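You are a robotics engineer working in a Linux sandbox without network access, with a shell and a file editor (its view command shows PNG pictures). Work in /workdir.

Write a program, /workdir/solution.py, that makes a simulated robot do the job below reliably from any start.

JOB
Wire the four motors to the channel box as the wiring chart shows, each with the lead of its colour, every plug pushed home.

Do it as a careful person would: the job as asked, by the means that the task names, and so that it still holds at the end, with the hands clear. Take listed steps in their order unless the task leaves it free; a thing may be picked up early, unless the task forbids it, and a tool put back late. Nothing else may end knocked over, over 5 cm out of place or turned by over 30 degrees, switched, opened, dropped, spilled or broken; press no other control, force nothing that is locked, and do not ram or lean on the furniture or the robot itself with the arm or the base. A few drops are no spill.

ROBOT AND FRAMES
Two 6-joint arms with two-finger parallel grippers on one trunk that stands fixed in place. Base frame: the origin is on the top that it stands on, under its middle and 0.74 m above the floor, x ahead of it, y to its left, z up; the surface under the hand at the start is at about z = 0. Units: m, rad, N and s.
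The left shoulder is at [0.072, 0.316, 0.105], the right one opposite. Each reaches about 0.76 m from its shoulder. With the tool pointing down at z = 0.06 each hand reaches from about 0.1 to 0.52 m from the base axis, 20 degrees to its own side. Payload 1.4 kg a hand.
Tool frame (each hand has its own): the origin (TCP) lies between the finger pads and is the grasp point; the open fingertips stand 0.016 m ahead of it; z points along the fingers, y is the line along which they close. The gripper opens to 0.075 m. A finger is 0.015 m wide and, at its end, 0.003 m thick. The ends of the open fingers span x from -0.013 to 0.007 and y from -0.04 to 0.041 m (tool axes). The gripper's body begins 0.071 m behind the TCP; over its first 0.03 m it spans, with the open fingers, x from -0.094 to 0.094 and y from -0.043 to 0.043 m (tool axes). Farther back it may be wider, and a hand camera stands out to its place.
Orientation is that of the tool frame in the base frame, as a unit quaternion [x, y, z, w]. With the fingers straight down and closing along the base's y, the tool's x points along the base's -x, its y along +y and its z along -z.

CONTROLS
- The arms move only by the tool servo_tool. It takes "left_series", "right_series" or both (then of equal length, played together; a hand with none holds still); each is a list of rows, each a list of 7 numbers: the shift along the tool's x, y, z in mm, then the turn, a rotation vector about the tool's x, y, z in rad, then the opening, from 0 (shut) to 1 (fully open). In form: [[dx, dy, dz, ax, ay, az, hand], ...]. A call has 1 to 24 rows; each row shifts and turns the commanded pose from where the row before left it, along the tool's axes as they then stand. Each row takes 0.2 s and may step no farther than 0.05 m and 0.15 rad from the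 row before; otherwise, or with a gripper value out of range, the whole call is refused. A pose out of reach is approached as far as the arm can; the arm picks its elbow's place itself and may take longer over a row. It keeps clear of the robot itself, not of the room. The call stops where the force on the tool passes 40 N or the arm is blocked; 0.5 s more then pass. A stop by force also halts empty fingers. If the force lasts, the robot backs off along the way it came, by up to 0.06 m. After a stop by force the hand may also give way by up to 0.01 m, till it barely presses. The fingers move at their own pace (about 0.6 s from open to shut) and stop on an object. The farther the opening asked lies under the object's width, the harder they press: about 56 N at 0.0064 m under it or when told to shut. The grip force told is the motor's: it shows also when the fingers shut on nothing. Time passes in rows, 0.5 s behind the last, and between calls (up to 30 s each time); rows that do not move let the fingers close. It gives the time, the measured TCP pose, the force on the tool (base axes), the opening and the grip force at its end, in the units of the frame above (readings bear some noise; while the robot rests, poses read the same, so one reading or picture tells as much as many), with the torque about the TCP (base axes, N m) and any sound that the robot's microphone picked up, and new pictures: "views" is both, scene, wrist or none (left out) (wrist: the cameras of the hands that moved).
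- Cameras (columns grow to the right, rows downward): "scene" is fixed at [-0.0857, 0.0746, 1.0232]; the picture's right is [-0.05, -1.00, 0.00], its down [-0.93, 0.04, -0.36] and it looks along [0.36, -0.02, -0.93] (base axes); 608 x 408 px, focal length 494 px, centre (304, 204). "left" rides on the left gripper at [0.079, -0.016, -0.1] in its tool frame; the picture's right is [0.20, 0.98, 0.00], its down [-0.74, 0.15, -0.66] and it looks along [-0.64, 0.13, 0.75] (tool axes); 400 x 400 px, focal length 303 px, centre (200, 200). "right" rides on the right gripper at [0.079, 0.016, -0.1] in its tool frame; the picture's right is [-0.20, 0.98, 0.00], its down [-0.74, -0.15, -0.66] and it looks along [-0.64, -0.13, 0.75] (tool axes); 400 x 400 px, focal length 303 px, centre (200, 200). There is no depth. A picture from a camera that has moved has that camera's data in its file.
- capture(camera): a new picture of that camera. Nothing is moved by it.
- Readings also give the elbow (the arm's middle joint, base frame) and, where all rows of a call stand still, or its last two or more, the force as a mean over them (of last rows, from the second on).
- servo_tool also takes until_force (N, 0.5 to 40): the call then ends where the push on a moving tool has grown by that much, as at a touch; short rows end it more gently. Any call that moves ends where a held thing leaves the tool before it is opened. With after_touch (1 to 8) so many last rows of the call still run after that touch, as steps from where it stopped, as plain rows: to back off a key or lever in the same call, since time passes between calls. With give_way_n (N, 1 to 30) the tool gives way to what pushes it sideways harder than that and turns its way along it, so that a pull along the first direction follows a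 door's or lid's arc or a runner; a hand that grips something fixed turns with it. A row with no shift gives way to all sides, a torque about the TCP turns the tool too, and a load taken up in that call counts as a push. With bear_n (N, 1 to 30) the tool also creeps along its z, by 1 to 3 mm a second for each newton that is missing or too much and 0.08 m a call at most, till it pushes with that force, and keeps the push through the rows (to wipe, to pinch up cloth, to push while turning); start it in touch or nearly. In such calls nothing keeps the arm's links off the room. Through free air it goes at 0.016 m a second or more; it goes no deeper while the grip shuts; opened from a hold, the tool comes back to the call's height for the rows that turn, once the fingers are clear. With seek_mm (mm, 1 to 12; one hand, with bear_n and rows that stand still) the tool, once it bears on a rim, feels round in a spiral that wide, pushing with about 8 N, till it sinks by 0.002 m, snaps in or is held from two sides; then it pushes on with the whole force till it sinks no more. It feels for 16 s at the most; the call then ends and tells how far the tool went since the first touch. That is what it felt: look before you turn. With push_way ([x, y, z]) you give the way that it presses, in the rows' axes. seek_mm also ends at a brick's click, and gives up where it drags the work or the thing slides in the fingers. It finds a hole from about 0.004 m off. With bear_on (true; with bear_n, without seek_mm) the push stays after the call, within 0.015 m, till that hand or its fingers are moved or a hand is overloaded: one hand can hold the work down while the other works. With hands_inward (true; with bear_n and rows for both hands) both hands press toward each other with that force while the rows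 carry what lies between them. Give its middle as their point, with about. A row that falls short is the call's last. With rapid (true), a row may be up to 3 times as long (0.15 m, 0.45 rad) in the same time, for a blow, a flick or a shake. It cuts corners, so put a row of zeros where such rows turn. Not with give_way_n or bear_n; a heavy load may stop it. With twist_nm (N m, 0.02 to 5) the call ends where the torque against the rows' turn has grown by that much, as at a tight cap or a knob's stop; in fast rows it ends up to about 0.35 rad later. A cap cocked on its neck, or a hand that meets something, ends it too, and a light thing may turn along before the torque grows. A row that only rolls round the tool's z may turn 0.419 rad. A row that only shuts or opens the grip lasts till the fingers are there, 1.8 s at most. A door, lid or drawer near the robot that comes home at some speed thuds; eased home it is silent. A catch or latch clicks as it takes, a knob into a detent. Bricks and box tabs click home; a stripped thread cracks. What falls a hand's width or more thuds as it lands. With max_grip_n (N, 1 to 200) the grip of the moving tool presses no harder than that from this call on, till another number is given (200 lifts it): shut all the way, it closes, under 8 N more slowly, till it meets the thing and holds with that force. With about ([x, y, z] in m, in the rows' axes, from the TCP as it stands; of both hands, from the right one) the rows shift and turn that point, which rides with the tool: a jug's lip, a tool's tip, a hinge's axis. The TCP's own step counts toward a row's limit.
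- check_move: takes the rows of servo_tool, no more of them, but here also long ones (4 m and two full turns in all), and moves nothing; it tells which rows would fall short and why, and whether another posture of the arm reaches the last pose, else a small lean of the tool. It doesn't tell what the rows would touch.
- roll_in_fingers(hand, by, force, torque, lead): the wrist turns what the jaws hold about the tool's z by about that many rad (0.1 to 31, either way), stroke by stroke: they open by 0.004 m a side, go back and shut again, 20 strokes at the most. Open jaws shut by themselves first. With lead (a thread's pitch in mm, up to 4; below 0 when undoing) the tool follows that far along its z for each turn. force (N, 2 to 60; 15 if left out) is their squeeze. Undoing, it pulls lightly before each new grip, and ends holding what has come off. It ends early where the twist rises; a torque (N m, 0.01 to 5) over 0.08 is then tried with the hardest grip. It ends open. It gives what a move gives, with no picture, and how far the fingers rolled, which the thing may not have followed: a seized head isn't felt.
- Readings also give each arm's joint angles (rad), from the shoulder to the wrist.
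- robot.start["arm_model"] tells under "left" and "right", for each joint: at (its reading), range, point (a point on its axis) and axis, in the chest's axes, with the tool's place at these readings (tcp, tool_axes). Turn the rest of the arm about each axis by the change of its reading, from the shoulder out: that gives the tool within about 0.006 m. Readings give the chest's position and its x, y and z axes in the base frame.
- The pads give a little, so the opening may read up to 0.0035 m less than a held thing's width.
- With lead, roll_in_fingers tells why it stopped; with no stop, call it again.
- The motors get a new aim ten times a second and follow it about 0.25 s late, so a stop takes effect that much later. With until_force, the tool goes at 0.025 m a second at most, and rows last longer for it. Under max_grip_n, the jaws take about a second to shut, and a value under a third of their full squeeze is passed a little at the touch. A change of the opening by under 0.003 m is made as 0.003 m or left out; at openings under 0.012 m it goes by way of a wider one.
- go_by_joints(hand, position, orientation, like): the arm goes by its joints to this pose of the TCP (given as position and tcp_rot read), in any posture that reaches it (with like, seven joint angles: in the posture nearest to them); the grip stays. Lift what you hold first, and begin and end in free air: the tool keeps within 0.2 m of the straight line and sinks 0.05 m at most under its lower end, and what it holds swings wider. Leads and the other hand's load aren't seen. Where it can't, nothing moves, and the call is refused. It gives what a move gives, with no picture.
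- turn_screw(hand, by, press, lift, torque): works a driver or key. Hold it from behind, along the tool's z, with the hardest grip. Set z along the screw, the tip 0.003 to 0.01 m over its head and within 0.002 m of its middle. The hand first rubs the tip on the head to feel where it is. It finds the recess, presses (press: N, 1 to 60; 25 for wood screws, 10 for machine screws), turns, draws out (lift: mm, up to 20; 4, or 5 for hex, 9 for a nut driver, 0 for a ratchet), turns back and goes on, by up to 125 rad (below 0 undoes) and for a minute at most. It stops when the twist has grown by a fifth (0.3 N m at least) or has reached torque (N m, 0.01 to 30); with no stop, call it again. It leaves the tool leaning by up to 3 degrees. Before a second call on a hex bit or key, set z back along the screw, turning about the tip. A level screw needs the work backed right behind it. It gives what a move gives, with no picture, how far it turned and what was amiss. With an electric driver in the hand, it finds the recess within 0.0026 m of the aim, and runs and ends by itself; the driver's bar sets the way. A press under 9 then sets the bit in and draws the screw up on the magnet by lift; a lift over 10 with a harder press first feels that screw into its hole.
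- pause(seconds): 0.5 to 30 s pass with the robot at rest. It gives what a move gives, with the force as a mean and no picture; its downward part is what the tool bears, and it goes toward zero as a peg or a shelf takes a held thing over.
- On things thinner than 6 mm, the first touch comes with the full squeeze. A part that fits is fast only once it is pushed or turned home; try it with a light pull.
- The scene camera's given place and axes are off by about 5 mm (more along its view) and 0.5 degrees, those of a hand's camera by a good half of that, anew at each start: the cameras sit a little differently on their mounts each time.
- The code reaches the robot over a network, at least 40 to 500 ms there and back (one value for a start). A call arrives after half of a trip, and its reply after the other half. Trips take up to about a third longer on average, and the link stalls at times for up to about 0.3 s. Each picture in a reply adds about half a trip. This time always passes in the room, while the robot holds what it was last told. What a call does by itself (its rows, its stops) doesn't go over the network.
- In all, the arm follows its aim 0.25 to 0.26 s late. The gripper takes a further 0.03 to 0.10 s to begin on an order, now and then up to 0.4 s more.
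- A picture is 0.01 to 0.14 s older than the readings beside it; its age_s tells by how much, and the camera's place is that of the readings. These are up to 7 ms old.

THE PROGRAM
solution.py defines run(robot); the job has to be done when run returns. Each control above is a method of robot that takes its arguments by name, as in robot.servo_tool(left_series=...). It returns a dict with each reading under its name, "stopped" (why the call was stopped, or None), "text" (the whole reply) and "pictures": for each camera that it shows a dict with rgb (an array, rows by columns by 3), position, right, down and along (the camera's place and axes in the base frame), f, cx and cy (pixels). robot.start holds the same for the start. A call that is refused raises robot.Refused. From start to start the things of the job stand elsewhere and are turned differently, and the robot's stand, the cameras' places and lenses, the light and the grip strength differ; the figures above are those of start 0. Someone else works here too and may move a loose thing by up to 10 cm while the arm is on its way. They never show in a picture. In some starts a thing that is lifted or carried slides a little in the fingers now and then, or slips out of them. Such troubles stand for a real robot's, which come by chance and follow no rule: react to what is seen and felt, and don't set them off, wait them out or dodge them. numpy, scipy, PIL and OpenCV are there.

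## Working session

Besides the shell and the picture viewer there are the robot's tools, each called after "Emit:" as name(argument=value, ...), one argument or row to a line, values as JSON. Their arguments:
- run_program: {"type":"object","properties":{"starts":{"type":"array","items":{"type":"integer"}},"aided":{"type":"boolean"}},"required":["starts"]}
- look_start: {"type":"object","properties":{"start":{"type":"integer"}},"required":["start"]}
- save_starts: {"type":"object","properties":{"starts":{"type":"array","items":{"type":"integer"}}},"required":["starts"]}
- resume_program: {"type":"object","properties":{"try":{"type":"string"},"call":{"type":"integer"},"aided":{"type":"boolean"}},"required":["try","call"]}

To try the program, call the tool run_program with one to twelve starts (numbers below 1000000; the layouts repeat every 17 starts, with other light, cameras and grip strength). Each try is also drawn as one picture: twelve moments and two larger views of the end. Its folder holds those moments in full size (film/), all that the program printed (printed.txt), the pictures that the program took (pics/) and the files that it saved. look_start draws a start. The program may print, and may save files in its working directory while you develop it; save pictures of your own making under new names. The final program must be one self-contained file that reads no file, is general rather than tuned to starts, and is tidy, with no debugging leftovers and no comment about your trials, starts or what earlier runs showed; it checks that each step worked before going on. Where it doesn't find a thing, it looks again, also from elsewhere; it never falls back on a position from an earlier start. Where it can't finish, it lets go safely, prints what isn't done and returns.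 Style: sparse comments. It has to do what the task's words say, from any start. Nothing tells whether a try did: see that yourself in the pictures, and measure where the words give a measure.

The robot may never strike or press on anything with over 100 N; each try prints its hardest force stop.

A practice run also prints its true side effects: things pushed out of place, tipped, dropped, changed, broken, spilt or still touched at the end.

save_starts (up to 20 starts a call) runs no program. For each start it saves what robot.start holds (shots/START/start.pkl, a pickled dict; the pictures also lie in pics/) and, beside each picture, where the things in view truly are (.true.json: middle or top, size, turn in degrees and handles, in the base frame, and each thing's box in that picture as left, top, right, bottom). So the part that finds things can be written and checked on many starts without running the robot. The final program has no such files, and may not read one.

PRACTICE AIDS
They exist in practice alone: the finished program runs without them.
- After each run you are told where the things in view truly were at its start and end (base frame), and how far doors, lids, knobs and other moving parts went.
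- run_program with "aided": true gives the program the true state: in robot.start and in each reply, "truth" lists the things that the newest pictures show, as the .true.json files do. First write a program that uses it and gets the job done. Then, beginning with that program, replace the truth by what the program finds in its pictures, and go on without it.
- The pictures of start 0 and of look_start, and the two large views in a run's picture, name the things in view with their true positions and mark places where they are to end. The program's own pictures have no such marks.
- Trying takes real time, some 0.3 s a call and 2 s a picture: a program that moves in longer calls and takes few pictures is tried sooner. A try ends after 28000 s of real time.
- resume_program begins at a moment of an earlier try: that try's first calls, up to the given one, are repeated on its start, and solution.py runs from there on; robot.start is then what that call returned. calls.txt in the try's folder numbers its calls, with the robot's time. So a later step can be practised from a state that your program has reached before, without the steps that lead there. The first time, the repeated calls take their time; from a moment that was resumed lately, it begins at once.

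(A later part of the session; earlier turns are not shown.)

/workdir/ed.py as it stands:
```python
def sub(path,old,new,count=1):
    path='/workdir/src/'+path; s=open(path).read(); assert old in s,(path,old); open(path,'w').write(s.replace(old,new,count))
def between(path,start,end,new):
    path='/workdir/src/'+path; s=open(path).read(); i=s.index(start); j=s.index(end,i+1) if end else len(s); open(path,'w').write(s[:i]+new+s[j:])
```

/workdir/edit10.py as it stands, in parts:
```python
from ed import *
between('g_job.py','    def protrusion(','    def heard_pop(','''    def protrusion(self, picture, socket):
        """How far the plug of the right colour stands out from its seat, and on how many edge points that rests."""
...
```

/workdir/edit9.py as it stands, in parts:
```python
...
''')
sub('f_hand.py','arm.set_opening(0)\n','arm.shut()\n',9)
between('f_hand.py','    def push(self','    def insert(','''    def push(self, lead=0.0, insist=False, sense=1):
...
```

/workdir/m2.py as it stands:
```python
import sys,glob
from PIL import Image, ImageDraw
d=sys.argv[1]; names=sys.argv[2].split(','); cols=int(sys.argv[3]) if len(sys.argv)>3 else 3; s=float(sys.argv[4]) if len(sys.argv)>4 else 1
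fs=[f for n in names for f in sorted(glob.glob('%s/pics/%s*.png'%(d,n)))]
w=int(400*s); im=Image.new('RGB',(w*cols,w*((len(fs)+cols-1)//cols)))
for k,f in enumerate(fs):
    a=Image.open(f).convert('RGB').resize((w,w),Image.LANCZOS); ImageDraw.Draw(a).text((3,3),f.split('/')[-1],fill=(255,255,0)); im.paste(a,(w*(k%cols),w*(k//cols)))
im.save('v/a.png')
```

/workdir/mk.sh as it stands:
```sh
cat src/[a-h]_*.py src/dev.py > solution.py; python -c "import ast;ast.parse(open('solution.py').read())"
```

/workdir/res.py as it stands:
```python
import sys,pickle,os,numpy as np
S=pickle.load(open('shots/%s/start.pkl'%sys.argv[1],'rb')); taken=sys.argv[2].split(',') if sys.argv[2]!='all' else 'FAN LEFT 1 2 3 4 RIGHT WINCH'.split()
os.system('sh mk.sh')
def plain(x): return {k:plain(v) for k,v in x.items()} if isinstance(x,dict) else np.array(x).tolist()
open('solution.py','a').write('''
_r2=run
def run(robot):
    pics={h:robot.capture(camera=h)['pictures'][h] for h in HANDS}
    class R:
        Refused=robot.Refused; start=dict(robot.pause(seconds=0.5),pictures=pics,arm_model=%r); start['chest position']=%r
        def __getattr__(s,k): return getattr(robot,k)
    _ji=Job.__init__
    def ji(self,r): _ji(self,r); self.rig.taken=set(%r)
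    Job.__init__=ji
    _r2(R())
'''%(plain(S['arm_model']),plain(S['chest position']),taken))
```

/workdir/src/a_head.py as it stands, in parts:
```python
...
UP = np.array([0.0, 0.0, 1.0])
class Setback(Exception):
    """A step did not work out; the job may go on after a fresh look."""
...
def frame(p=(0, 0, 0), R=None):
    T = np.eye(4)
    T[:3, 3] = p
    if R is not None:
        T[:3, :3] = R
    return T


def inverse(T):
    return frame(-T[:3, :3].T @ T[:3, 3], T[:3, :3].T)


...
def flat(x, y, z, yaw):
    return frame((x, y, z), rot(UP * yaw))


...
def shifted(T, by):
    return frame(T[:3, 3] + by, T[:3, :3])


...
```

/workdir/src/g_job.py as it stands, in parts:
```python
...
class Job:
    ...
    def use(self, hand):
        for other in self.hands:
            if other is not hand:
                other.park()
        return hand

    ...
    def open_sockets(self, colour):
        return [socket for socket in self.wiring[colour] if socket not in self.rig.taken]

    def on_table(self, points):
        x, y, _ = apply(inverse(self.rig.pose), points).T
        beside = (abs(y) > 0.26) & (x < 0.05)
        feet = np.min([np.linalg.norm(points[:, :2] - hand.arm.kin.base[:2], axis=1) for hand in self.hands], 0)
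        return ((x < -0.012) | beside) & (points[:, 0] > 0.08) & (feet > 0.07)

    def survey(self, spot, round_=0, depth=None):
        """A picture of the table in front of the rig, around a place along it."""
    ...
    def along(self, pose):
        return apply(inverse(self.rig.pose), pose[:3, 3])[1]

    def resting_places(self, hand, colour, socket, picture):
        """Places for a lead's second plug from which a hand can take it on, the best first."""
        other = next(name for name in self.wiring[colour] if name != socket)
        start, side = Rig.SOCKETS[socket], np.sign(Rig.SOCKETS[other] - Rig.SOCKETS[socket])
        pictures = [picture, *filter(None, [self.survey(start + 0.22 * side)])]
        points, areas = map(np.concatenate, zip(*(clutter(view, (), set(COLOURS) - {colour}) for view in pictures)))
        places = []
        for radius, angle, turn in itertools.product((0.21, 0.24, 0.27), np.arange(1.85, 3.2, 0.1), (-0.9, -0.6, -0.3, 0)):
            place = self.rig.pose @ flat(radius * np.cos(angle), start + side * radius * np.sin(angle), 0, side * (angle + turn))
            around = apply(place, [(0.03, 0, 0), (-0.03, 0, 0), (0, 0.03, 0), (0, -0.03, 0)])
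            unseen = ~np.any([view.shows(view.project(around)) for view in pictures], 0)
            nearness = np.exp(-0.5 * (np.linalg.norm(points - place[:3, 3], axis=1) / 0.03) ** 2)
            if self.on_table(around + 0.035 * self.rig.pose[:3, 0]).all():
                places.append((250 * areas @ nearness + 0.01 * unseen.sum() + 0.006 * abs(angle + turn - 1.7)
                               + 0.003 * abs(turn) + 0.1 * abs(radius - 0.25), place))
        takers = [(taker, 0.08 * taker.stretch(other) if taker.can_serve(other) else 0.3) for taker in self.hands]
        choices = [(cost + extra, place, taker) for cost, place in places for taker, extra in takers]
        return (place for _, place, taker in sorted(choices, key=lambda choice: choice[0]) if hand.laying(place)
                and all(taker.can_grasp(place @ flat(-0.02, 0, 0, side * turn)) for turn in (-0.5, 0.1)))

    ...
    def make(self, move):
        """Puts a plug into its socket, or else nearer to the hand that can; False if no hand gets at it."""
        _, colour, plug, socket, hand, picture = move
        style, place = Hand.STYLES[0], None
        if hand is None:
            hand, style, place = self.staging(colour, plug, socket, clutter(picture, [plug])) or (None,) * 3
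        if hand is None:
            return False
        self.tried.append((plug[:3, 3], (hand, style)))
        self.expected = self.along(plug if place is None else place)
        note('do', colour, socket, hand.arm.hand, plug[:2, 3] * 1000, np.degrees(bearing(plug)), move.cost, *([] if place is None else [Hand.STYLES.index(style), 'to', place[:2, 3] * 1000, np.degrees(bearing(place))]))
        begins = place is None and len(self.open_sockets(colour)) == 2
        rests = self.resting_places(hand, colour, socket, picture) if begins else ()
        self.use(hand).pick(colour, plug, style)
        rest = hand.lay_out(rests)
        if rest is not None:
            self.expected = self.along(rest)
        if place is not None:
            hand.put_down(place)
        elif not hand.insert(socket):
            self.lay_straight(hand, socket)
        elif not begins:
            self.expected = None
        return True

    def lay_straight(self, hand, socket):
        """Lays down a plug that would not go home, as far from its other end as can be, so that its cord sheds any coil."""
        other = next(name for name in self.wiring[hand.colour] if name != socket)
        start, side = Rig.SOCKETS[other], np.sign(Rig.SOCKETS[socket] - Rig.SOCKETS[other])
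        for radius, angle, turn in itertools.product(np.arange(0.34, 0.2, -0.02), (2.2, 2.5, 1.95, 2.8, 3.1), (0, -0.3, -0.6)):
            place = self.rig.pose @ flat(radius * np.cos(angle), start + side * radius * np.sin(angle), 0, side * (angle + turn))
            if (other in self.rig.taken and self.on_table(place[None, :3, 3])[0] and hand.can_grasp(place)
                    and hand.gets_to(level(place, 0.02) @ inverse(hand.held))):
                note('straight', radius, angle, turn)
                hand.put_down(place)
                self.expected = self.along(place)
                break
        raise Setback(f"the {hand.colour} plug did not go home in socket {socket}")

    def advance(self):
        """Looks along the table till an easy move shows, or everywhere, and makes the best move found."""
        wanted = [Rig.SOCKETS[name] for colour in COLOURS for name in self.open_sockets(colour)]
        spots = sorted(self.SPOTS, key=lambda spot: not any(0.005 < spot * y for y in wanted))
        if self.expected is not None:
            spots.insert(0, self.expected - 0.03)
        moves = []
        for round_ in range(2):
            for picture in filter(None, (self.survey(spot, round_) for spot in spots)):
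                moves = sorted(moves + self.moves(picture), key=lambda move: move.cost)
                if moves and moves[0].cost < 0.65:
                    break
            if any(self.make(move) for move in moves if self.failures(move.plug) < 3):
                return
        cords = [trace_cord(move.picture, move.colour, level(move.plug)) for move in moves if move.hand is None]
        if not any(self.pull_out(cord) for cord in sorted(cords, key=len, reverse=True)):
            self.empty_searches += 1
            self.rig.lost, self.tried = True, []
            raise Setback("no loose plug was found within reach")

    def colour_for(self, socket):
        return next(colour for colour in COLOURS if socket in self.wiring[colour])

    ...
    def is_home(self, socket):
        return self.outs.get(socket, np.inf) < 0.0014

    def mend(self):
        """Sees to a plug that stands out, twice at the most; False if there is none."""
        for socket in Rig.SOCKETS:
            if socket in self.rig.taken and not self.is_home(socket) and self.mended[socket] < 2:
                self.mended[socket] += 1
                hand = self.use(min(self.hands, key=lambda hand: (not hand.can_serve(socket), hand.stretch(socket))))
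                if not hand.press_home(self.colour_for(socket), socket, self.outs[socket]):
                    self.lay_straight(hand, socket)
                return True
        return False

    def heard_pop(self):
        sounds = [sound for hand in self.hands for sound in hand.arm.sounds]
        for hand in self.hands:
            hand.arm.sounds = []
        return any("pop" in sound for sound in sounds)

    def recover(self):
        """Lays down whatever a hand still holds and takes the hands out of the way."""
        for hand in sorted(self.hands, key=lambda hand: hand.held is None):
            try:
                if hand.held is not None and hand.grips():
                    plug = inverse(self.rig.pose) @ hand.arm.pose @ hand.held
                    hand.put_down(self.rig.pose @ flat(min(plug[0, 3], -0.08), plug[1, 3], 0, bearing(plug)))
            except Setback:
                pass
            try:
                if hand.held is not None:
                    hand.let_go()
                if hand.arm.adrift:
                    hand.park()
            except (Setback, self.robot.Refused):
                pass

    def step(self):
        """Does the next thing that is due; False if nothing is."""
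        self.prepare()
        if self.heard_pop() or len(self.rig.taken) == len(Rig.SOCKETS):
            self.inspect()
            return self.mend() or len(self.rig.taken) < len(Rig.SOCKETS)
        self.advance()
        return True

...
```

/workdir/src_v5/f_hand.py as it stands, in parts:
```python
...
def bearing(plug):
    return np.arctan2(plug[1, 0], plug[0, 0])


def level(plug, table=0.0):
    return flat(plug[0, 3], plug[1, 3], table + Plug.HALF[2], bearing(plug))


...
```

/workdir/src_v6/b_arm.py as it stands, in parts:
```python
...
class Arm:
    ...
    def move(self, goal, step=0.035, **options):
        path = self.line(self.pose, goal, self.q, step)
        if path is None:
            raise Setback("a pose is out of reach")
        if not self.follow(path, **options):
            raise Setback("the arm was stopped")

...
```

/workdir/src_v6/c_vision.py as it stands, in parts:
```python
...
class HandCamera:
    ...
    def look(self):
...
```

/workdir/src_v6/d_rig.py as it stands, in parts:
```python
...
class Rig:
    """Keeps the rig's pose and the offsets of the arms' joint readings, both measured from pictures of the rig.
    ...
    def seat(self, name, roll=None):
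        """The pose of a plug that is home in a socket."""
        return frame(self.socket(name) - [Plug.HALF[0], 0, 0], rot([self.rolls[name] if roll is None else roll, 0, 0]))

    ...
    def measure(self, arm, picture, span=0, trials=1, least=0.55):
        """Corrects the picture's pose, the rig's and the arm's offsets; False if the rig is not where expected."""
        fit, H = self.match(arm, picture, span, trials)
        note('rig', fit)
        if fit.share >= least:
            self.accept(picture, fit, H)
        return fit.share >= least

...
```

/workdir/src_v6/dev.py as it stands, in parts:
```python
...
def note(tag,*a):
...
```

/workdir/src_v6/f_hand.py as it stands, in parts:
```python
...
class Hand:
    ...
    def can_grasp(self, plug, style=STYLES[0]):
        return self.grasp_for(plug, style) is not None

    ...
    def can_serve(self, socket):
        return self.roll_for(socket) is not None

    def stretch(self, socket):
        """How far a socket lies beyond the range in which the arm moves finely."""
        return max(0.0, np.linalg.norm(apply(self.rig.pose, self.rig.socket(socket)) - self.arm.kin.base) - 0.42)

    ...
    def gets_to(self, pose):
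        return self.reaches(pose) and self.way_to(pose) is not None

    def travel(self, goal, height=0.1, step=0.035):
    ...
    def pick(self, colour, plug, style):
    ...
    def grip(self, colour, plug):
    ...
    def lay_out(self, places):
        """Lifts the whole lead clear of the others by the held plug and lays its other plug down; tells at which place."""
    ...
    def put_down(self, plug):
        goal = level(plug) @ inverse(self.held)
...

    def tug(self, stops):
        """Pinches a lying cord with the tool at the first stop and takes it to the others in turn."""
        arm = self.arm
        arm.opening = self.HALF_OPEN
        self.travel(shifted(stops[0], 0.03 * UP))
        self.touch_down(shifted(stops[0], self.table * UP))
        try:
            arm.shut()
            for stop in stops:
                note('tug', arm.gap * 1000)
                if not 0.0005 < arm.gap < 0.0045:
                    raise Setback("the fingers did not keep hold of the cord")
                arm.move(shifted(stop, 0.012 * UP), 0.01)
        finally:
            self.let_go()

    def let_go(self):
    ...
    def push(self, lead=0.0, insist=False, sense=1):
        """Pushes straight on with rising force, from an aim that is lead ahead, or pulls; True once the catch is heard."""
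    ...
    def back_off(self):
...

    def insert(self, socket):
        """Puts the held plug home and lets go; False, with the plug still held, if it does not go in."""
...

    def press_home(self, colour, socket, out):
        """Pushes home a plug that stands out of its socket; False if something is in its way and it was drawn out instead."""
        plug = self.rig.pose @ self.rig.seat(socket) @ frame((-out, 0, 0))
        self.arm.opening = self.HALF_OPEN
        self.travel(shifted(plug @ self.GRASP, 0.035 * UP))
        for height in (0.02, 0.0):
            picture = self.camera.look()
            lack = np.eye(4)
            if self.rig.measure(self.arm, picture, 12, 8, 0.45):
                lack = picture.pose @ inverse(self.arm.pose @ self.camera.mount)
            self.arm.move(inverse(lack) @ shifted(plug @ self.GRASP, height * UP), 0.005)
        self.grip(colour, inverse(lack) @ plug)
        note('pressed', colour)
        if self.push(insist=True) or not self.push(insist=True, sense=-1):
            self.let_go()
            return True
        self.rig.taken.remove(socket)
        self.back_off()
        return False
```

View /workdir/v/a.png

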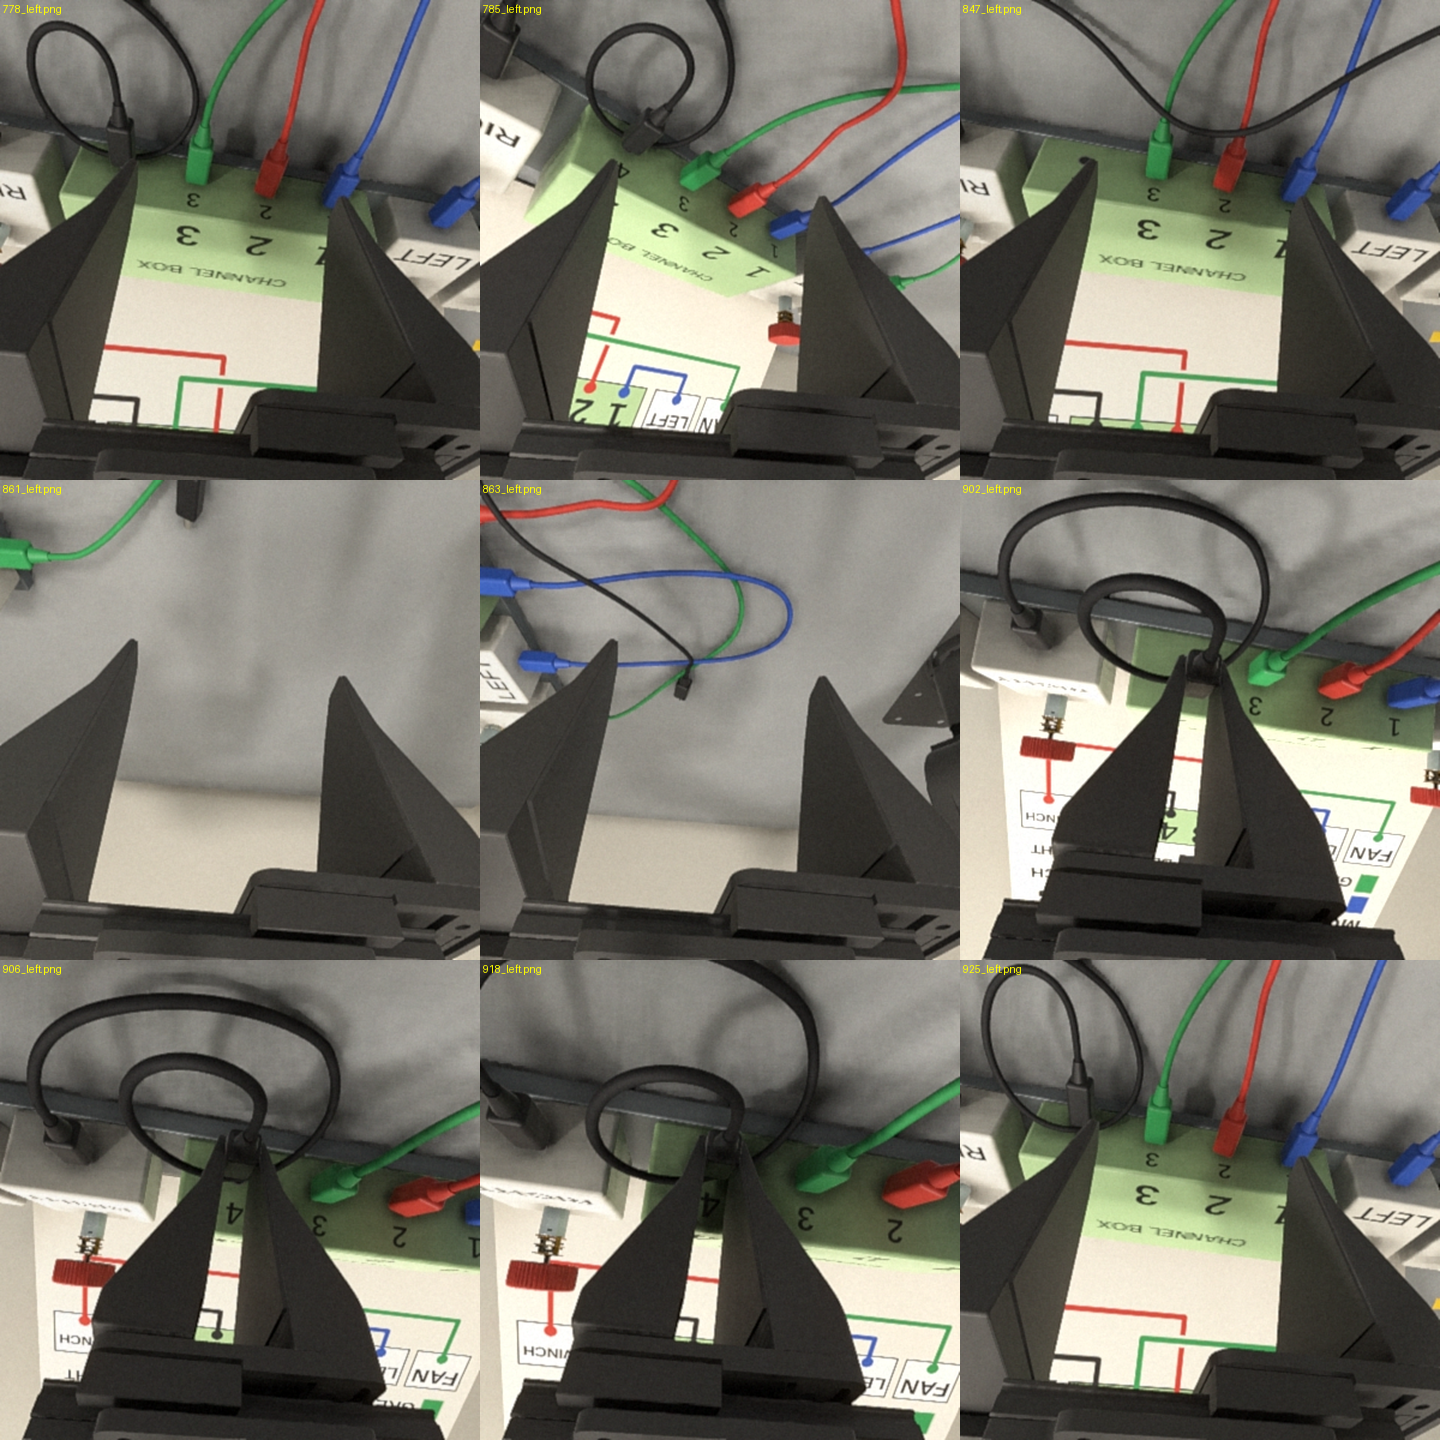

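```bash
cd /workdir; grep -E " (do|place|HEARD|gap|aim|result)" runs/034_start61/out.txt | awk '$1>345 && $1<580' | cut -c1-170; ls runs/034_start61/pics | grep png | awk -F_ '$1>345 && $1<580' | tr '\n' ' '
```

```text
346 573 result 1 [0.000 0.000] True err blue left [-0.344 -0.246 0.284] [-0.314 0.285 -0.417] seated [-0.343 -0.052 0.367] held [0.275 -0.105 -0.076] [0.0 -1.0 0.0]
367 638 do black RIGHT right [206.5 36.7] 136.3 1.227
374 658 aim #142 share 0.94 seen 83 bloom 0.38 x [5.7 3.7 0.9] [16.1 -7.1  9.9] black False [199.8 38.0 9.0]
376 662 aim #143 share 0.86 seen 84 bloom 0.44 x [ 1.5  0.7 -0.5] [ 2.4 -1.2  0.5] black False [198.0 38.2 8.3]
382 670 aim #144 share 0.77 seen 83 bloom 0.88 x [-5.8  0.4 -0.9] [-18.5   1.1   2.4] black False [202.4 34.5 9.1]
389 679 aim #145 share 0.55 seen 77 bloom -0.09 x [-2.9 -2.   0.1] [-0.1 -0.6 -2.8] black False [205.9 34.7 9.3]
396 689 aim #146 share 0.83 seen 76 bloom 0.46 x [ 2.9 -0.7 -0.2] [14.1  2.1  1.4] black False [203.9 36.9 10.1]
397 690 gap 10.9
397 690 place [147.4 114.8] 110.7
410 705 HEARD thud
464 773 HEARD snap
466 776 result RIGHT [0.000 0.000] True err black right [0.4 0.8 -0.4] [-0.3 0.8 0.4] seated [0.8 0.7 -0.2] held [2.7 0.1 0.2] [-0.043 0.366 0.101]
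470 784 do red 2 right [194.0 111.4] 59.92 0.3508
472 791 aim #160 share 1.00 seen 88 bloom 0.11 x [-2.5 -1.3 -1.1] [-1.6  1.6 -0.8] red False [193.5 108.9 9.4]
474 794 aim #161 share 0.99 seen 83 bloom 0.10 x [-1.   0.  -0.9] [ 0.   0.5 -0.4] red False [192.8 108.1 9.6]
480 802 aim #162 share 0.97 seen 76 bloom -0.06 x [ 1.2 -2.6  0.1] [0.2 0.1 0. ] red False [195.6 107.9 8.8]
481 804 gap 10.9
510 842 HEARD snap
512 845 result 2 [0.000 0.000] True err red right [-0.9 0.7 0.4] [-0.2 0.9 0.5] seated [-1.2 0.5 0.8] held [-0.8 0.1 -0.2] [-0.0 1.2 -0.1]
516 854 do black 4 right [154.1 110.7] 162.2 0.3334
518 861 aim #175 share 0.95 seen 80 bloom 0.48 x [3.7 4.2 0.3] [-7.7 -1.3 -0.2] black False [149.3 107.8 9.0]
520 864 aim #176 share 0.83 seen 82 bloom 0.47 x [ 2.4 -1.2  0.1] [ 0.1 -1.8  0.3] black False [147.4 109.7 9.3]
525 871 aim #177 share 0.83 seen 76 bloom 0.83 x [-3.7  1.3 -0.6] [0.3 2.6 0. ] black False [150.5 107.4 9.8]
532 880 aim #178 share 0.80 seen 76 bloom 0.79 x [-2.7  0.1 -0.6] [ 0.4 -0.5 -0.5] black False [153.1 106.5 9.6]
533 882 gap 10.9
575 934 HEARD snap
577 936 result 4 [0.000 0.000] True err black right [-1.6 0.3 -0.5] [-0.8 1.6 0.9] seated [-1.2 0.1 -0.0] held [-1.9 -0.1 0.0] [0.098 0.276 0.156]
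376_left.png 380_left.png 391_left.png 396_left.png 399_right.png 402_left.png 404_left.png 408_right.png 411_left.png 414_right.png 418_left.png 422_right.png 424_right.png 430_right.png 438_right.png 445_right.png 497_right.png 501_right.png 517_right.png 521_right.png 523_right.png 526_right.png 532_right.png 549_right.png 553_right.png 565_right.png 569_right.png 571_right.png 573_right.png 578_right.png 
```

```bash
cd /workdir; python m2.py runs/034_start61 399,402,422,430,445,497,517,521,523,569,573,578 4 0.9
```

```text
(no output)
```

View /workdir/v/a.png

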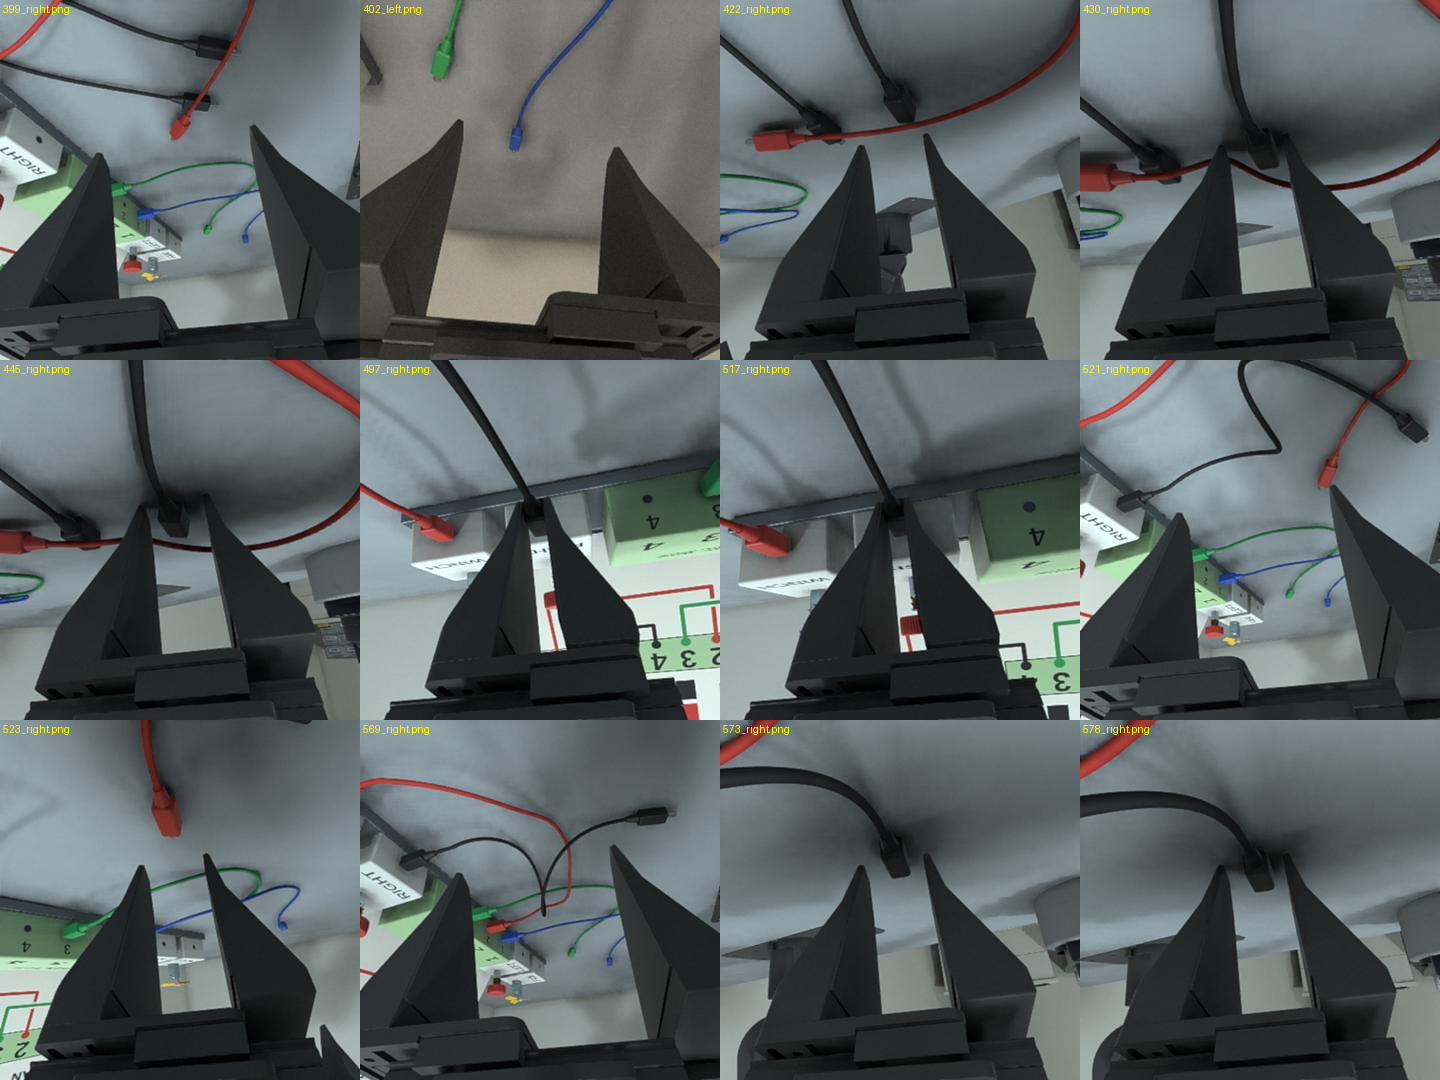

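```bash
cd /workdir; awk '$1>396 && $1<442' runs/034_start61/out.txt | cut -c1-110; grep -c "HEARD thud" runs/03[0-4]*/out.txt | tr '\n' ' '
```

```text
397 690 gap 10.9
397 690 place [147.4 114.8] 110.7
398 692 haul [216.0 27.9 43.0] 4.841 [-0.0 0.8 -1.6] [-0.1, 0.1, -4.7] [1.5 12.1 -5.3 -13.1 -1.0 0.6]
399 693 haul [216.2 26.4 67.0] 4.421 [0.1 0.6 -1.3] [-0.8, 0.7, -5.0] [-1.3 12.3 -2.6 -10.0 -0.9 -0.2]
400 694 haul [214.3 26.2 91.1] 4.541 [-0.1 1.1 -1.9] [0.3, 0.4, -4.9] [2.9 4.1 11.0 -19.1 -1.0 -1.1]
401 695 haul [216.9 25.8 115.6] 5.258 [0.5 0.9 -1.1] [-1.9, -0.4, -4.0] [-3.7 3.7 12.8 -22.7 -1.0 -0.7]
402 696 haul [216.9 23.5 131.0] 7.702 [0.4 0.6 -2.4] [-1.1, -0.4, -4.8] [-2.4 13.1 9.5 -7.8 9.1 -12.3]
403 697 haul [218.4 24.4 150.3] 7.289 [0.5 0.4 -1.8] [-0.9, 1.8, -5.2] [-4.7 19.5 -3.3 0.7 8.5 -14.0]
404 698 haul [216.8 24.8 167.9] 7.217 [0.2 0.9 -2.9] [-0.4, 1.2, -3.7] [1.6 15.5 3.6 -3.9 12.6 -12.4]
405 700 haul [217.8 26.2 186.6] 7.397 [0.2 0.9 -2.6] [0.1, 1.3, -3.2] [0.3 21.9 -5.8 0.3 9.0 -15.5]
406 700 haul [217.6 25.0 204.4] 7.482 [0.4 1.0 -2.4] [-1.0, 0.2, -5.6] [-0.2 15.5 3.4 -2.6 11.1 -14.0]
407 702 haul [217.8 22.7 223.3] 7.112 [0.7 0.1 -0.5] [-0.6, 1.8, -4.2] [-8.3 8.4 10.6 -0.1 2.4 -14.4]
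408 703 haul [216.5 23.4 237.5] 10.35 [0.5 1.4 -3.1] [0.9, -0.3, -4.9] [0.6 12.0 17.6 0.4 11.2 -23.7]
409 704 haul [219.1 20.1 255.6] 11.99 [1.0 -0.2 -2.2] [0.2, 0.6, -6.7] [-7.4 14.1 9.6 17.3 18.8 -24.7]
410 705 HEARD thud
410 705 haul [216.5 24.3 282.0] 2.908 [0.2 -0.2 -0.8] [1.7, -1.0, -4.3] [-3.2 16.4 -16.3 19.0 -0.7 -20.2]
411 706 haul [216.7 25.8 299.5] 3.991 [-0.0 0.1 -0.9] [-0.1, -0.9, -4.3] [-4.6 23.2 -19.9 18.8 -8.7 -17.9]
412 707 haul [214.9 27.2 319.0] 3.382 [-0.2 0.8 -1.3] [3.5, -0.1, -2.0] [2.3 19.9 -19.1 12.7 -6.1 -10.6]
413 708 haul [217.1 26.0 337.1] 3.657 [-0.020 -0.067 -0.222] [2.8, -0.8, -4.4] [-7.7 17.5 -14.3 8.7 -12.1 -7.9
414 709 haul [213.6 26.8 353.8] 4.294 [-0.2 1.1 -1.1] [1.3, -0.5, -4.9] [2.4 11.7 -3.2 5.2 -11.4 -11.1]
415 710 haul [213.5 27.3 375.3] 3.208 [-0.3 0.8 -0.6] [4.1, 0.6, -2.4] [3.3 10.9 -11.0 2.1 -7.3 1.9]
416 712 haul [213.8 25.8 394.2] 1.84 [-0.345 0.255 0.037] [2.3, 0.2, -6.1] [-2.7 5.3 -6.6 0.6 -16.1 -5.9]
417 713 haul [214.3 28.5 410.7] 4.466 [-0.2 1.1 -0.5] [-1.4, -6.3, -11.3] [-3.8 13.8 -9.4 -1.0 -23.6 -7.4]
418 714 haul [213.5 29.5 430.0] 5.408 [-0.3 1.3 -0.6] [-0.6, -5.6, -11.8] [-2.3 16.5 -16.4 -0.6 -24.5 -2.8]
419 715 haul [196.2 45.8 420.0] 10.16 [-0.3 0.3 -1.6] [3.7, 5.0, 10.6] [3.2 9.3 6.0 23.2 -1.6 6.8]
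420 716 haul [181.2 66.2 418.9] 11.12 [0.1 0.1 -1.7] [4.0, 4.8, 9.3] [1.3 10.0 6.1 25.4 3.9 2.3]
421 717 haul [165.7 87.7 418.0] 12.09 [0.2 0.4 -1.7] [2.2, 6.1, 10.5] [-3.9 10.3 8.3 22.8 -3.4 -1.2]
422 718 haul [151.7 105.7 421.8] 9.37 [0.3 -1.0 -1.5] [2.9, 5.6, 8.4] [-11.1 10.0 -9.5 36.9 -1.1 1.0]
423 719 haul [130.5 126.7 422.6] 7.712 [-0.3 -1.3 -1.1] [2.0, -0.5, 4.6] [-1.3 3.0 -2.4 31.8 -3.8 2.4]
424 720 haul [112.9 151.8 419.7] 10.58 [-0.2 -0.0 -1.7] [0.3, 1.1, 4.9] [3.0 16.4 -10.0 33.1 -0.8 2.7]
425 721 haul [136.8 141.9 404.4] 7.624 [0.6 2.3 -0.8] [0.9, 8.2, 7.1] [0.4 19.7 -7.2 -2.8 6.7 1.2]
426 722 haul [156.5 123.6 387.5] 4.648 [0.5 1.5 -0.5] [0.2, 6.8, 7.3] [-5.1 13.0 -7.3 -4.8 -1.6 4.1]
427 723 haul [172.9 105.2 365.0] 5.746 [0.6 1.9 -0.6] [1.1, 7.9, 6.8] [-2.7 7.5 9.7 -14.1 -2.0 -1.4]
428 724 haul [187.6 85.9 349.3] 4.835 [0.6 1.5 -0.7] [1.2, 6.9, 6.9] [3.0 14.9 -8.7 -6.0 7.7 3.7]
429 725 haul [202.1 63.4 334.3] 5.159 [0.5 0.9 -0.6] [1.4, 8.5, 7.4] [-5.1 17.1 -20.5 -0.3 -5.0 -3.5]
430 726 haul [209.7 37.7 314.0] 2.308 [0.2 0.6 -0.5] [1.2, 6.1, 6.4] [2.5 4.7 1.3 -2.4 1.8 2.2]
431 727 haul [220.0 14.4 299.9] 3.384 [0.4 0.7 -0.6] [1.4, 7.0, 6.4] [-3.7 10.4 -7.6 -4.1 -5.1 -3.8]
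432 728 haul [224.2 -10.9 282.7] 3.938 [0.6 1.2 -0.9] [2.2, 6.2, 5.6] [4.1 3.7 9.7 -13.4 4.9 5.8]
433 730 haul [227.6 -36.0 269.5] 4.431 [0.5 1.3 -1.2] [1.5, 5.3, 6.4] [-0.2 6.2 7.6 -13.7 -7.1 -2.1]
434 730 haul [228.8 -64.4 262.2] 2.533 [0.090 0.039 0.360] [2.4, 6.0, 7.0] [-4.5 1.5 -5.8 -3.4 -1.8 3.3]
435 732 haul [226.5 -91.6 251.4] 2.138 [0.019 -0.401 0.365] [2.6, 5.9, 6.2] [-6.8 3.9 -9.3 4.8 -4.0 -7.8]
435 732 roll 0
436 733 haul [235.2 -79.8 229.7] 3.955 [-0.1 -0.4 -1.7] [1.7, -1.7, 4.1] [-5.6 15.2 -5.8 17.9 -10.2 -18.1]
437 734 haul [242.8 -66.4 211.7] 4.237 [-0.5 -0.5 -1.4] [1.9, -0.9, 4.8] [-2.8 14.3 -6.7 20.8 -12.1 -16.1]
438 735 haul [251.7 -52.2 192.1] 5.319 [-0.2 -0.1 -1.7] [1.2, -0.5, 3.9] [0.7 12.4 1.1 11.0 -9.1 -15.9]
439 736 haul [261.0 -37.5 176.4] 2.992 [-0.6 -0.3 -1.1] [1.3, -0.8, 3.7] [0.5 16.1 -12.1 16.9 -11.4 -12.9]
440 737 haul [269.3 -25.5 155.4] 5.842 [-0.0 0.1 -1.4] [1.2, -1.4, 3.6] [2.4 6.7 9.0 2.1 -5.1 -8.6]
441 738 haul [278.4 -13.6 136.3] 7.101 [0.2 0.1 -1.7] [-3.2, -8.3, -5.2] [-0.3 4.9 14.1 0.4 -5.9 -10.4]
runs/030_start38/out.txt:0 runs/030_start44/out.txt:0 runs/030_start45/out.txt:0 runs/030_start46/out.txt:0 runs/030_start49/out.txt:0 runs/030_start56/out.txt:0 runs/031_start17/out.txt:0 runs/031_start19/out.txt:0 runs/031_start21/out.txt:0 runs/031_start22/out.txt:0 runs/031_start25/out.txt:0 runs/031_start27/out.txt:0 runs/031_start29/out.txt:0 runs/031_start31/out.txt:0 runs/032_start17/out.txt:0 runs/032_start21/out.txt:0 runs/032_start22/out.txt:0 runs/032_start27/out.txt:0 runs/032_start31/out.txt:0 runs/032_start45/out.txt:0 runs/033_start17/out.txt:0 runs/033_start21/out.txt:0 runs/033_start22/out.txt:0 runs/033_start25/out.txt:0 runs/033_start27/out.txt:0 runs/033_start29/out.txt:0 runs/034_start51/out.txt:0 runs/034_start52/out.txt:0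 runs/034_start53/out.txt:0 runs/034_start54/out.txt:0 runs/034_start55/out.txt:0 runs/034_start57/out.txt:0 runs/034_start58/out.txt:0 runs/034_start60/out.txt:0 runs/034_start61/out.txt:1 runs/034_start64/out.txt:0 runs/034_start66/out.txt:0 runs/034_start67/out.txt:0 
```

```bash
cd /workdir; cat > edit11.py <<'EOF'
from ed import *
between('f_hand.py','    def press_home(',None,'''    def grip_seated(self, colour, socket, out=0.0):
        plug = self.rig.pose @ self.rig.seat(socket) @ frame((-out, 0, 0))
        self.arm.opening = self.HALF_OPEN
        self.travel(shifted(plug @ self.GRASP, 0.035 * UP))
        for height in (0.02, 0.0):
            picture = self.camera.look()
            lack = np.eye(4)
            if self.rig.measure(self.arm, picture, 12, 8, 0.45):
                lack = picture.pose @ inverse(self.arm.pose @ self.camera.mount)
            self.arm.move(inverse(lack) @ shifted(plug @ self.GRASP, height * UP), 0.005)
        self.grip(colour, inverse(lack) @ plug)
        note('pressed', colour)

    def draw_out(self, socket):
        if not self.push(insist=True, sense=-1):
            self.let_go()
            raise Setback(f"the plug in socket {socket} did not come out")
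        self.rig.taken.remove(socket)
        self.back_off()
''')
between('g_job.py','        begins = place is None and','    def advance(','''        begins = place is None and len(self.open_sockets(colour)) == 2
        rests = self.resting_places(hand, colour, socket, picture) if begins else ()
        self.use(hand).pick(colour, plug, style)
        if place is None:
            self.plug_in(hand, socket, rests)
        else:
            hand.put_down(place)
        return True

    def plug_in(self, hand, socket, rests):
        """Puts the held plug home, after laying the lead's other plug at one of the rests, if any are given."""
        rest = hand.lay_out(rests)
        self.expected = None if rest is None else self.along(rest)
        if not hand.insert(socket):
            self.lay_aside(hand, socket)
            raise Setback(f"the {hand.colour} plug did not go home in socket {socket}")

    def partner(self, socket):
        return next(name for name in self.wiring[self.colour_for(socket)] if name != socket)

    def lay_aside(self, hand, socket):
        """Lays down a plug that would not go home, with its cord drawn out straight."""
        other = self.partner(socket)
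        start, side = Rig.SOCKETS[other], np.sign(Rig.SOCKETS[socket] - Rig.SOCKETS[other])
        for radius, angle, turn in itertools.product(np.arange(0.28, 0.2, -0.02), (2.2, 2.5, 1.95, 2.8, 3.1), (0, -0.3, -0.6)):
            place = self.rig.pose @ flat(radius * np.cos(angle), start + side * radius * np.sin(angle), 0, side * (angle + turn))
            if (other in self.rig.taken and self.on_table(place[None, :3, 3])[0] and hand.can_grasp(place)
                    and hand.gets_to(level(place, 0.02) @ inverse(hand.held))):
                note('straight', radius, angle, turn)
                hand.put_down(place)
                self.expected = self.along(place)
                return
        hand.put_back()

''')
sub('g_job.py','''        other = next(name for name in self.wiring[colour] if name != socket)
        start, side = Rig.SOCKETS[socket], np''','''        other = self.partner(socket)
        start, side = Rig.SOCKETS[socket], np''')
between('g_job.py','    def mend(','    def heard_pop(','''    def server(self, socket):
        return min(self.hands, key=lambda hand: (not hand.can_serve(socket), hand.stretch(socket)))

    def mend(self, socket):
        """Pushes a plug that stands out. If its own cord is in the way, the lead is taken out and hung up to shed its twist."""
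        colour, other, hand = self.colour_for(socket), self.partner(socket), self.server(socket)
        self.mended[socket] += 1
        self.use(hand).grip_seated(colour, socket, self.outs[socket])
        if hand.push(insist=True):
            hand.let_go()
            return
        hand.draw_out(socket)
        self.lay_aside(hand, socket)
        if other in self.rig.taken:
            hand = self.server(other)
            rests = self.resting_places(hand, colour, other)
            self.use(hand).grip_seated(colour, other)
            hand.draw_out(other)
            self.plug_in(hand, other, rests)

''')
sub('g_job.py','''            return self.mend() or len(self.rig.taken) < len(Rig.SOCKETS)
''','''            faulty = [socket for socket in sorted(self.rig.taken) if not self.is_home(socket) and self.mended[socket] < 2]
            if faulty:
                self.mend(faulty[0])
            return bool(faulty) or len(self.rig.taken) < len(Rig.SOCKETS)
''')
sub('g_job.py','def resting_places(self, hand, colour, socket, picture):','def resting_places(self, hand, colour, socket, picture=None):')
sub('g_job.py','pictures = [picture, *filter(None, [self.survey(start + 0.22 * side)])]','''pictures = list(filter(None, [picture or self.survey(start), self.survey(start + 0.22 * side)]))
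        if not pictures:
            return ()''')
sub('g_job.py','''                    plug = inverse(self.rig.pose) @ hand.arm.pose @ hand.held
                    hand.put_down(self.rig.pose @ flat(min(plug[0, 3], -0.08), plug[1, 3], 0, bearing(plug)))
''','''                    hand.put_back()
''')
sub('f_hand.py','''    def tug(self''','''    def put_back(self):
        """Lays the held plug down where it is, clear of the rig."""
        plug = inverse(self.rig.pose) @ self.arm.pose @ self.held
        self.put_down(self.rig.pose @ flat(min(plug[0, 3], -0.08), plug[1, 3], 0, bearing(plug)))

    def tug(self''')
EOF
python edit11.py && python res.py 61 all && grep -n "lay_straight\|press_home" src/*.py
```

```text
(no output)
```

Emit:
resume_program(
  try="034_start61",
  call=687,
  aided=true,
)

```text
start 61: the program ran to its end; ended at 1787 s after 447 calls; force stops 0; side effects: none; picture: runs/038_start61/film.png
truly, at the start (base frame, m): blue lead middle [0.225, 0.346, 0.01]; blue plug middle [0.197, 0.452, 0.006], turned 27.0 degrees; blue plug middle [0.236, 0.457, 0.006], turned 15.0 degrees; red lead middle [0.273, 0.012, 0.01]; red plug middle [0.259, 0.12, 0.006], turned 19.0 degrees; red plug middle [0.299, 0.12, 0.006], turned 9.0 degrees; green lead middle [0.308, 0.296, 0.01]; green plug middle [0.296, 0.405, 0.006], turned 18.0 degrees; green plug middle [0.336, 0.403, 0.006], turned 5.0 degrees; black lead middle [0.269, -0.068, 0.01]; black plug middle [0.238, 0.038, 0.006], turned 29.0 degrees; black plug middle [0.278, 0.043, 0.006], turned 0.0 degrees; motor test rig middle [0.439, 0.174, 0.045], turned -91.0 degrees; teal club t-shirt middle [0.319, -0.381, 0.032], its own corners (two of the hem, then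 the upper outer ends) [[0.315, -0.302, 0.001], [0.323, -0.374, 0.001], [0.221, -0.43, 0.001], [0.396, -0.326, 0.001]], the middle of its top edge [0.297, -0.465, 0.005], 20% lying open; wiring chart middle [0.608, 0.184, 0.133], turned -87.0 degrees
truly, at the end (base frame, m): blue lead middle [0.279, 0.272, 0.015]; blue plug middle [0.386, 0.305, 0.028], turned -90.0 degrees; blue plug middle [0.386, 0.235, 0.028], turned -56.0 degrees; red lead middle [0.294, 0.093, 0.014]; red plug middle [0.385, 0.195, 0.028], turned -90.0 degrees; red plug middle [0.383, -0.03, 0.028], turned 14.0 degrees; green lead middle [0.293, 0.268, 0.015]; green plug middle [0.388, 0.38, 0.028], turned -9.0 degrees; green plug middle [0.385, 0.155, 0.028], turned -28.0 degrees; black lead middle [0.319, 0.13, 0.014]; black plug middle [0.384, 0.045, 0.028], turned -91.0 degrees; black plug middle [0.385, 0.115, 0.028], turned 121.0 degrees; teal club t-shirt middle [0.319, -0.381, 0.032], its own corners (two of the hem, then the upper outer ends) [[0.315, -0.302, 0.001], [0.323, -0.374, 0.001], [0.221, -0.43, 0.001], [0.396, -0.326, 0.001]], the middle of its top edge [0.297, -0.465, 0.005], 20% lying open; motor test rig middle [0.441, 0.174, 0.045], turned -91.0 degrees; wiring chart middle [0.608, 0.184, 0.133], turned -87.0 degrees
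All eight plugs are home.
```

```bash
cd /workdir; grep -vE " (haul|rig|line|touch|held|slid|plugfit|seat|push|option) " runs/038_start61/out.txt | cut -c1-150 | tail -70
```

```text
19 1144 wiring {'red': ['2', 'WINCH'], 'black': ['4', 'RIGHT'], 'green': ['FAN', '3'], 'blue': ['LEFT', '1']} [0.402 0.177 0.092]
41 1196 inspect set() {'2': np.float64(1.7), '4': np.float64(2.6)}
48 1207 gap 11.2
48 1207 pressed red
68 1233 HEARD pop
70 1237 straight 0.28 1.95 -0.6
104 1289 gap 10.9
104 1289 pressed red
109 1295 HEARD pop
111 1299 place [159.2 118.0] 93.84
148 1340 roll 0
171 1374 set [0.371 0.156 -0.029]
177 1381 HEARD snap
194 1412 inspect set() {'4': np.float64(2.6)}
201 1425 gap 10.9
201 1425 pressed black
219 1448 HEARD pop
221 1452 straight 0.28 1.95 -0.3
260 1512 gap 10.9
260 1512 pressed black
266 1520 HEARD pop
268 1524 place [179.5 104.0] 162.1
300 1560 roll 0
320 1589 set [-1.3 -0.3 0.6]
326 1597 HEARD snap
336 1614 inspect set() {}
339 1623 do red 2 right [128.2 54.3] 77.3 0.4316
341 1628 aim #86 share 0.99 seen 86 bloom 0.03 x [-0.5 -2.5 -0.3] [-4.9 -0.7 -0.8] red False [130.3 53.3 8.1]
343 1631 aim #87 share 0.96 seen 82 bloom 0.26 x [-0.4 -0.5 -0.5] [ 1.1 -0.1  0. ] red False [130.5 52.9 8.4]
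348 1637 aim #88 share 1.00 seen 73 bloom 0.29 x [-2.4  0.  -0.4] [-1.   0.5  0.2] red False [129.8 50.5 9.4]
348 1637 miss 2.69 [1.0 -0.0 2.7] -0.5382 8.594
350 1641 gap 10.9
350 1641 roll 0.3
381 1684 set [1.9 2.0 -0.0]
387 1691 HEARD snap
393 1703 do black 4 left [167.1 87.8] -67.62 0.4912
397 1715 aim #100 share 0.99 seen 82 bloom 0.10 x [10.1 -5.5  3.1] [-3.6 -0.9 -0.9] black False [165.6 76.4 9.0]
399 1719 aim #101 share 0.89 seen 85 bloom -0.01 x [2.9 0.2 0.9] [ 0.6 -1.6  0.1] black False [166.9 73.8 7.1]
404 1725 aim #102 share 0.86 seen 78 bloom 0.48 x [-6.3 -1.2 -0.4] [2.  3.9 0.7] black False [163.5 79.2 11.0]
404 1725 miss 5.152 [3.2 3.7 5.0] -0.5006 -0
406 1729 gap 10.9
406 1729 roll 0
427 1758 set [-0.7 -0.7 0.4]
433 1766 HEARD snap
443 1782 inspect set() {}
```

```bash
cd /workdir; sh mk.sh; cp -r src src_v7; wc -l solution.py
```

```text
1660 solution.py
```

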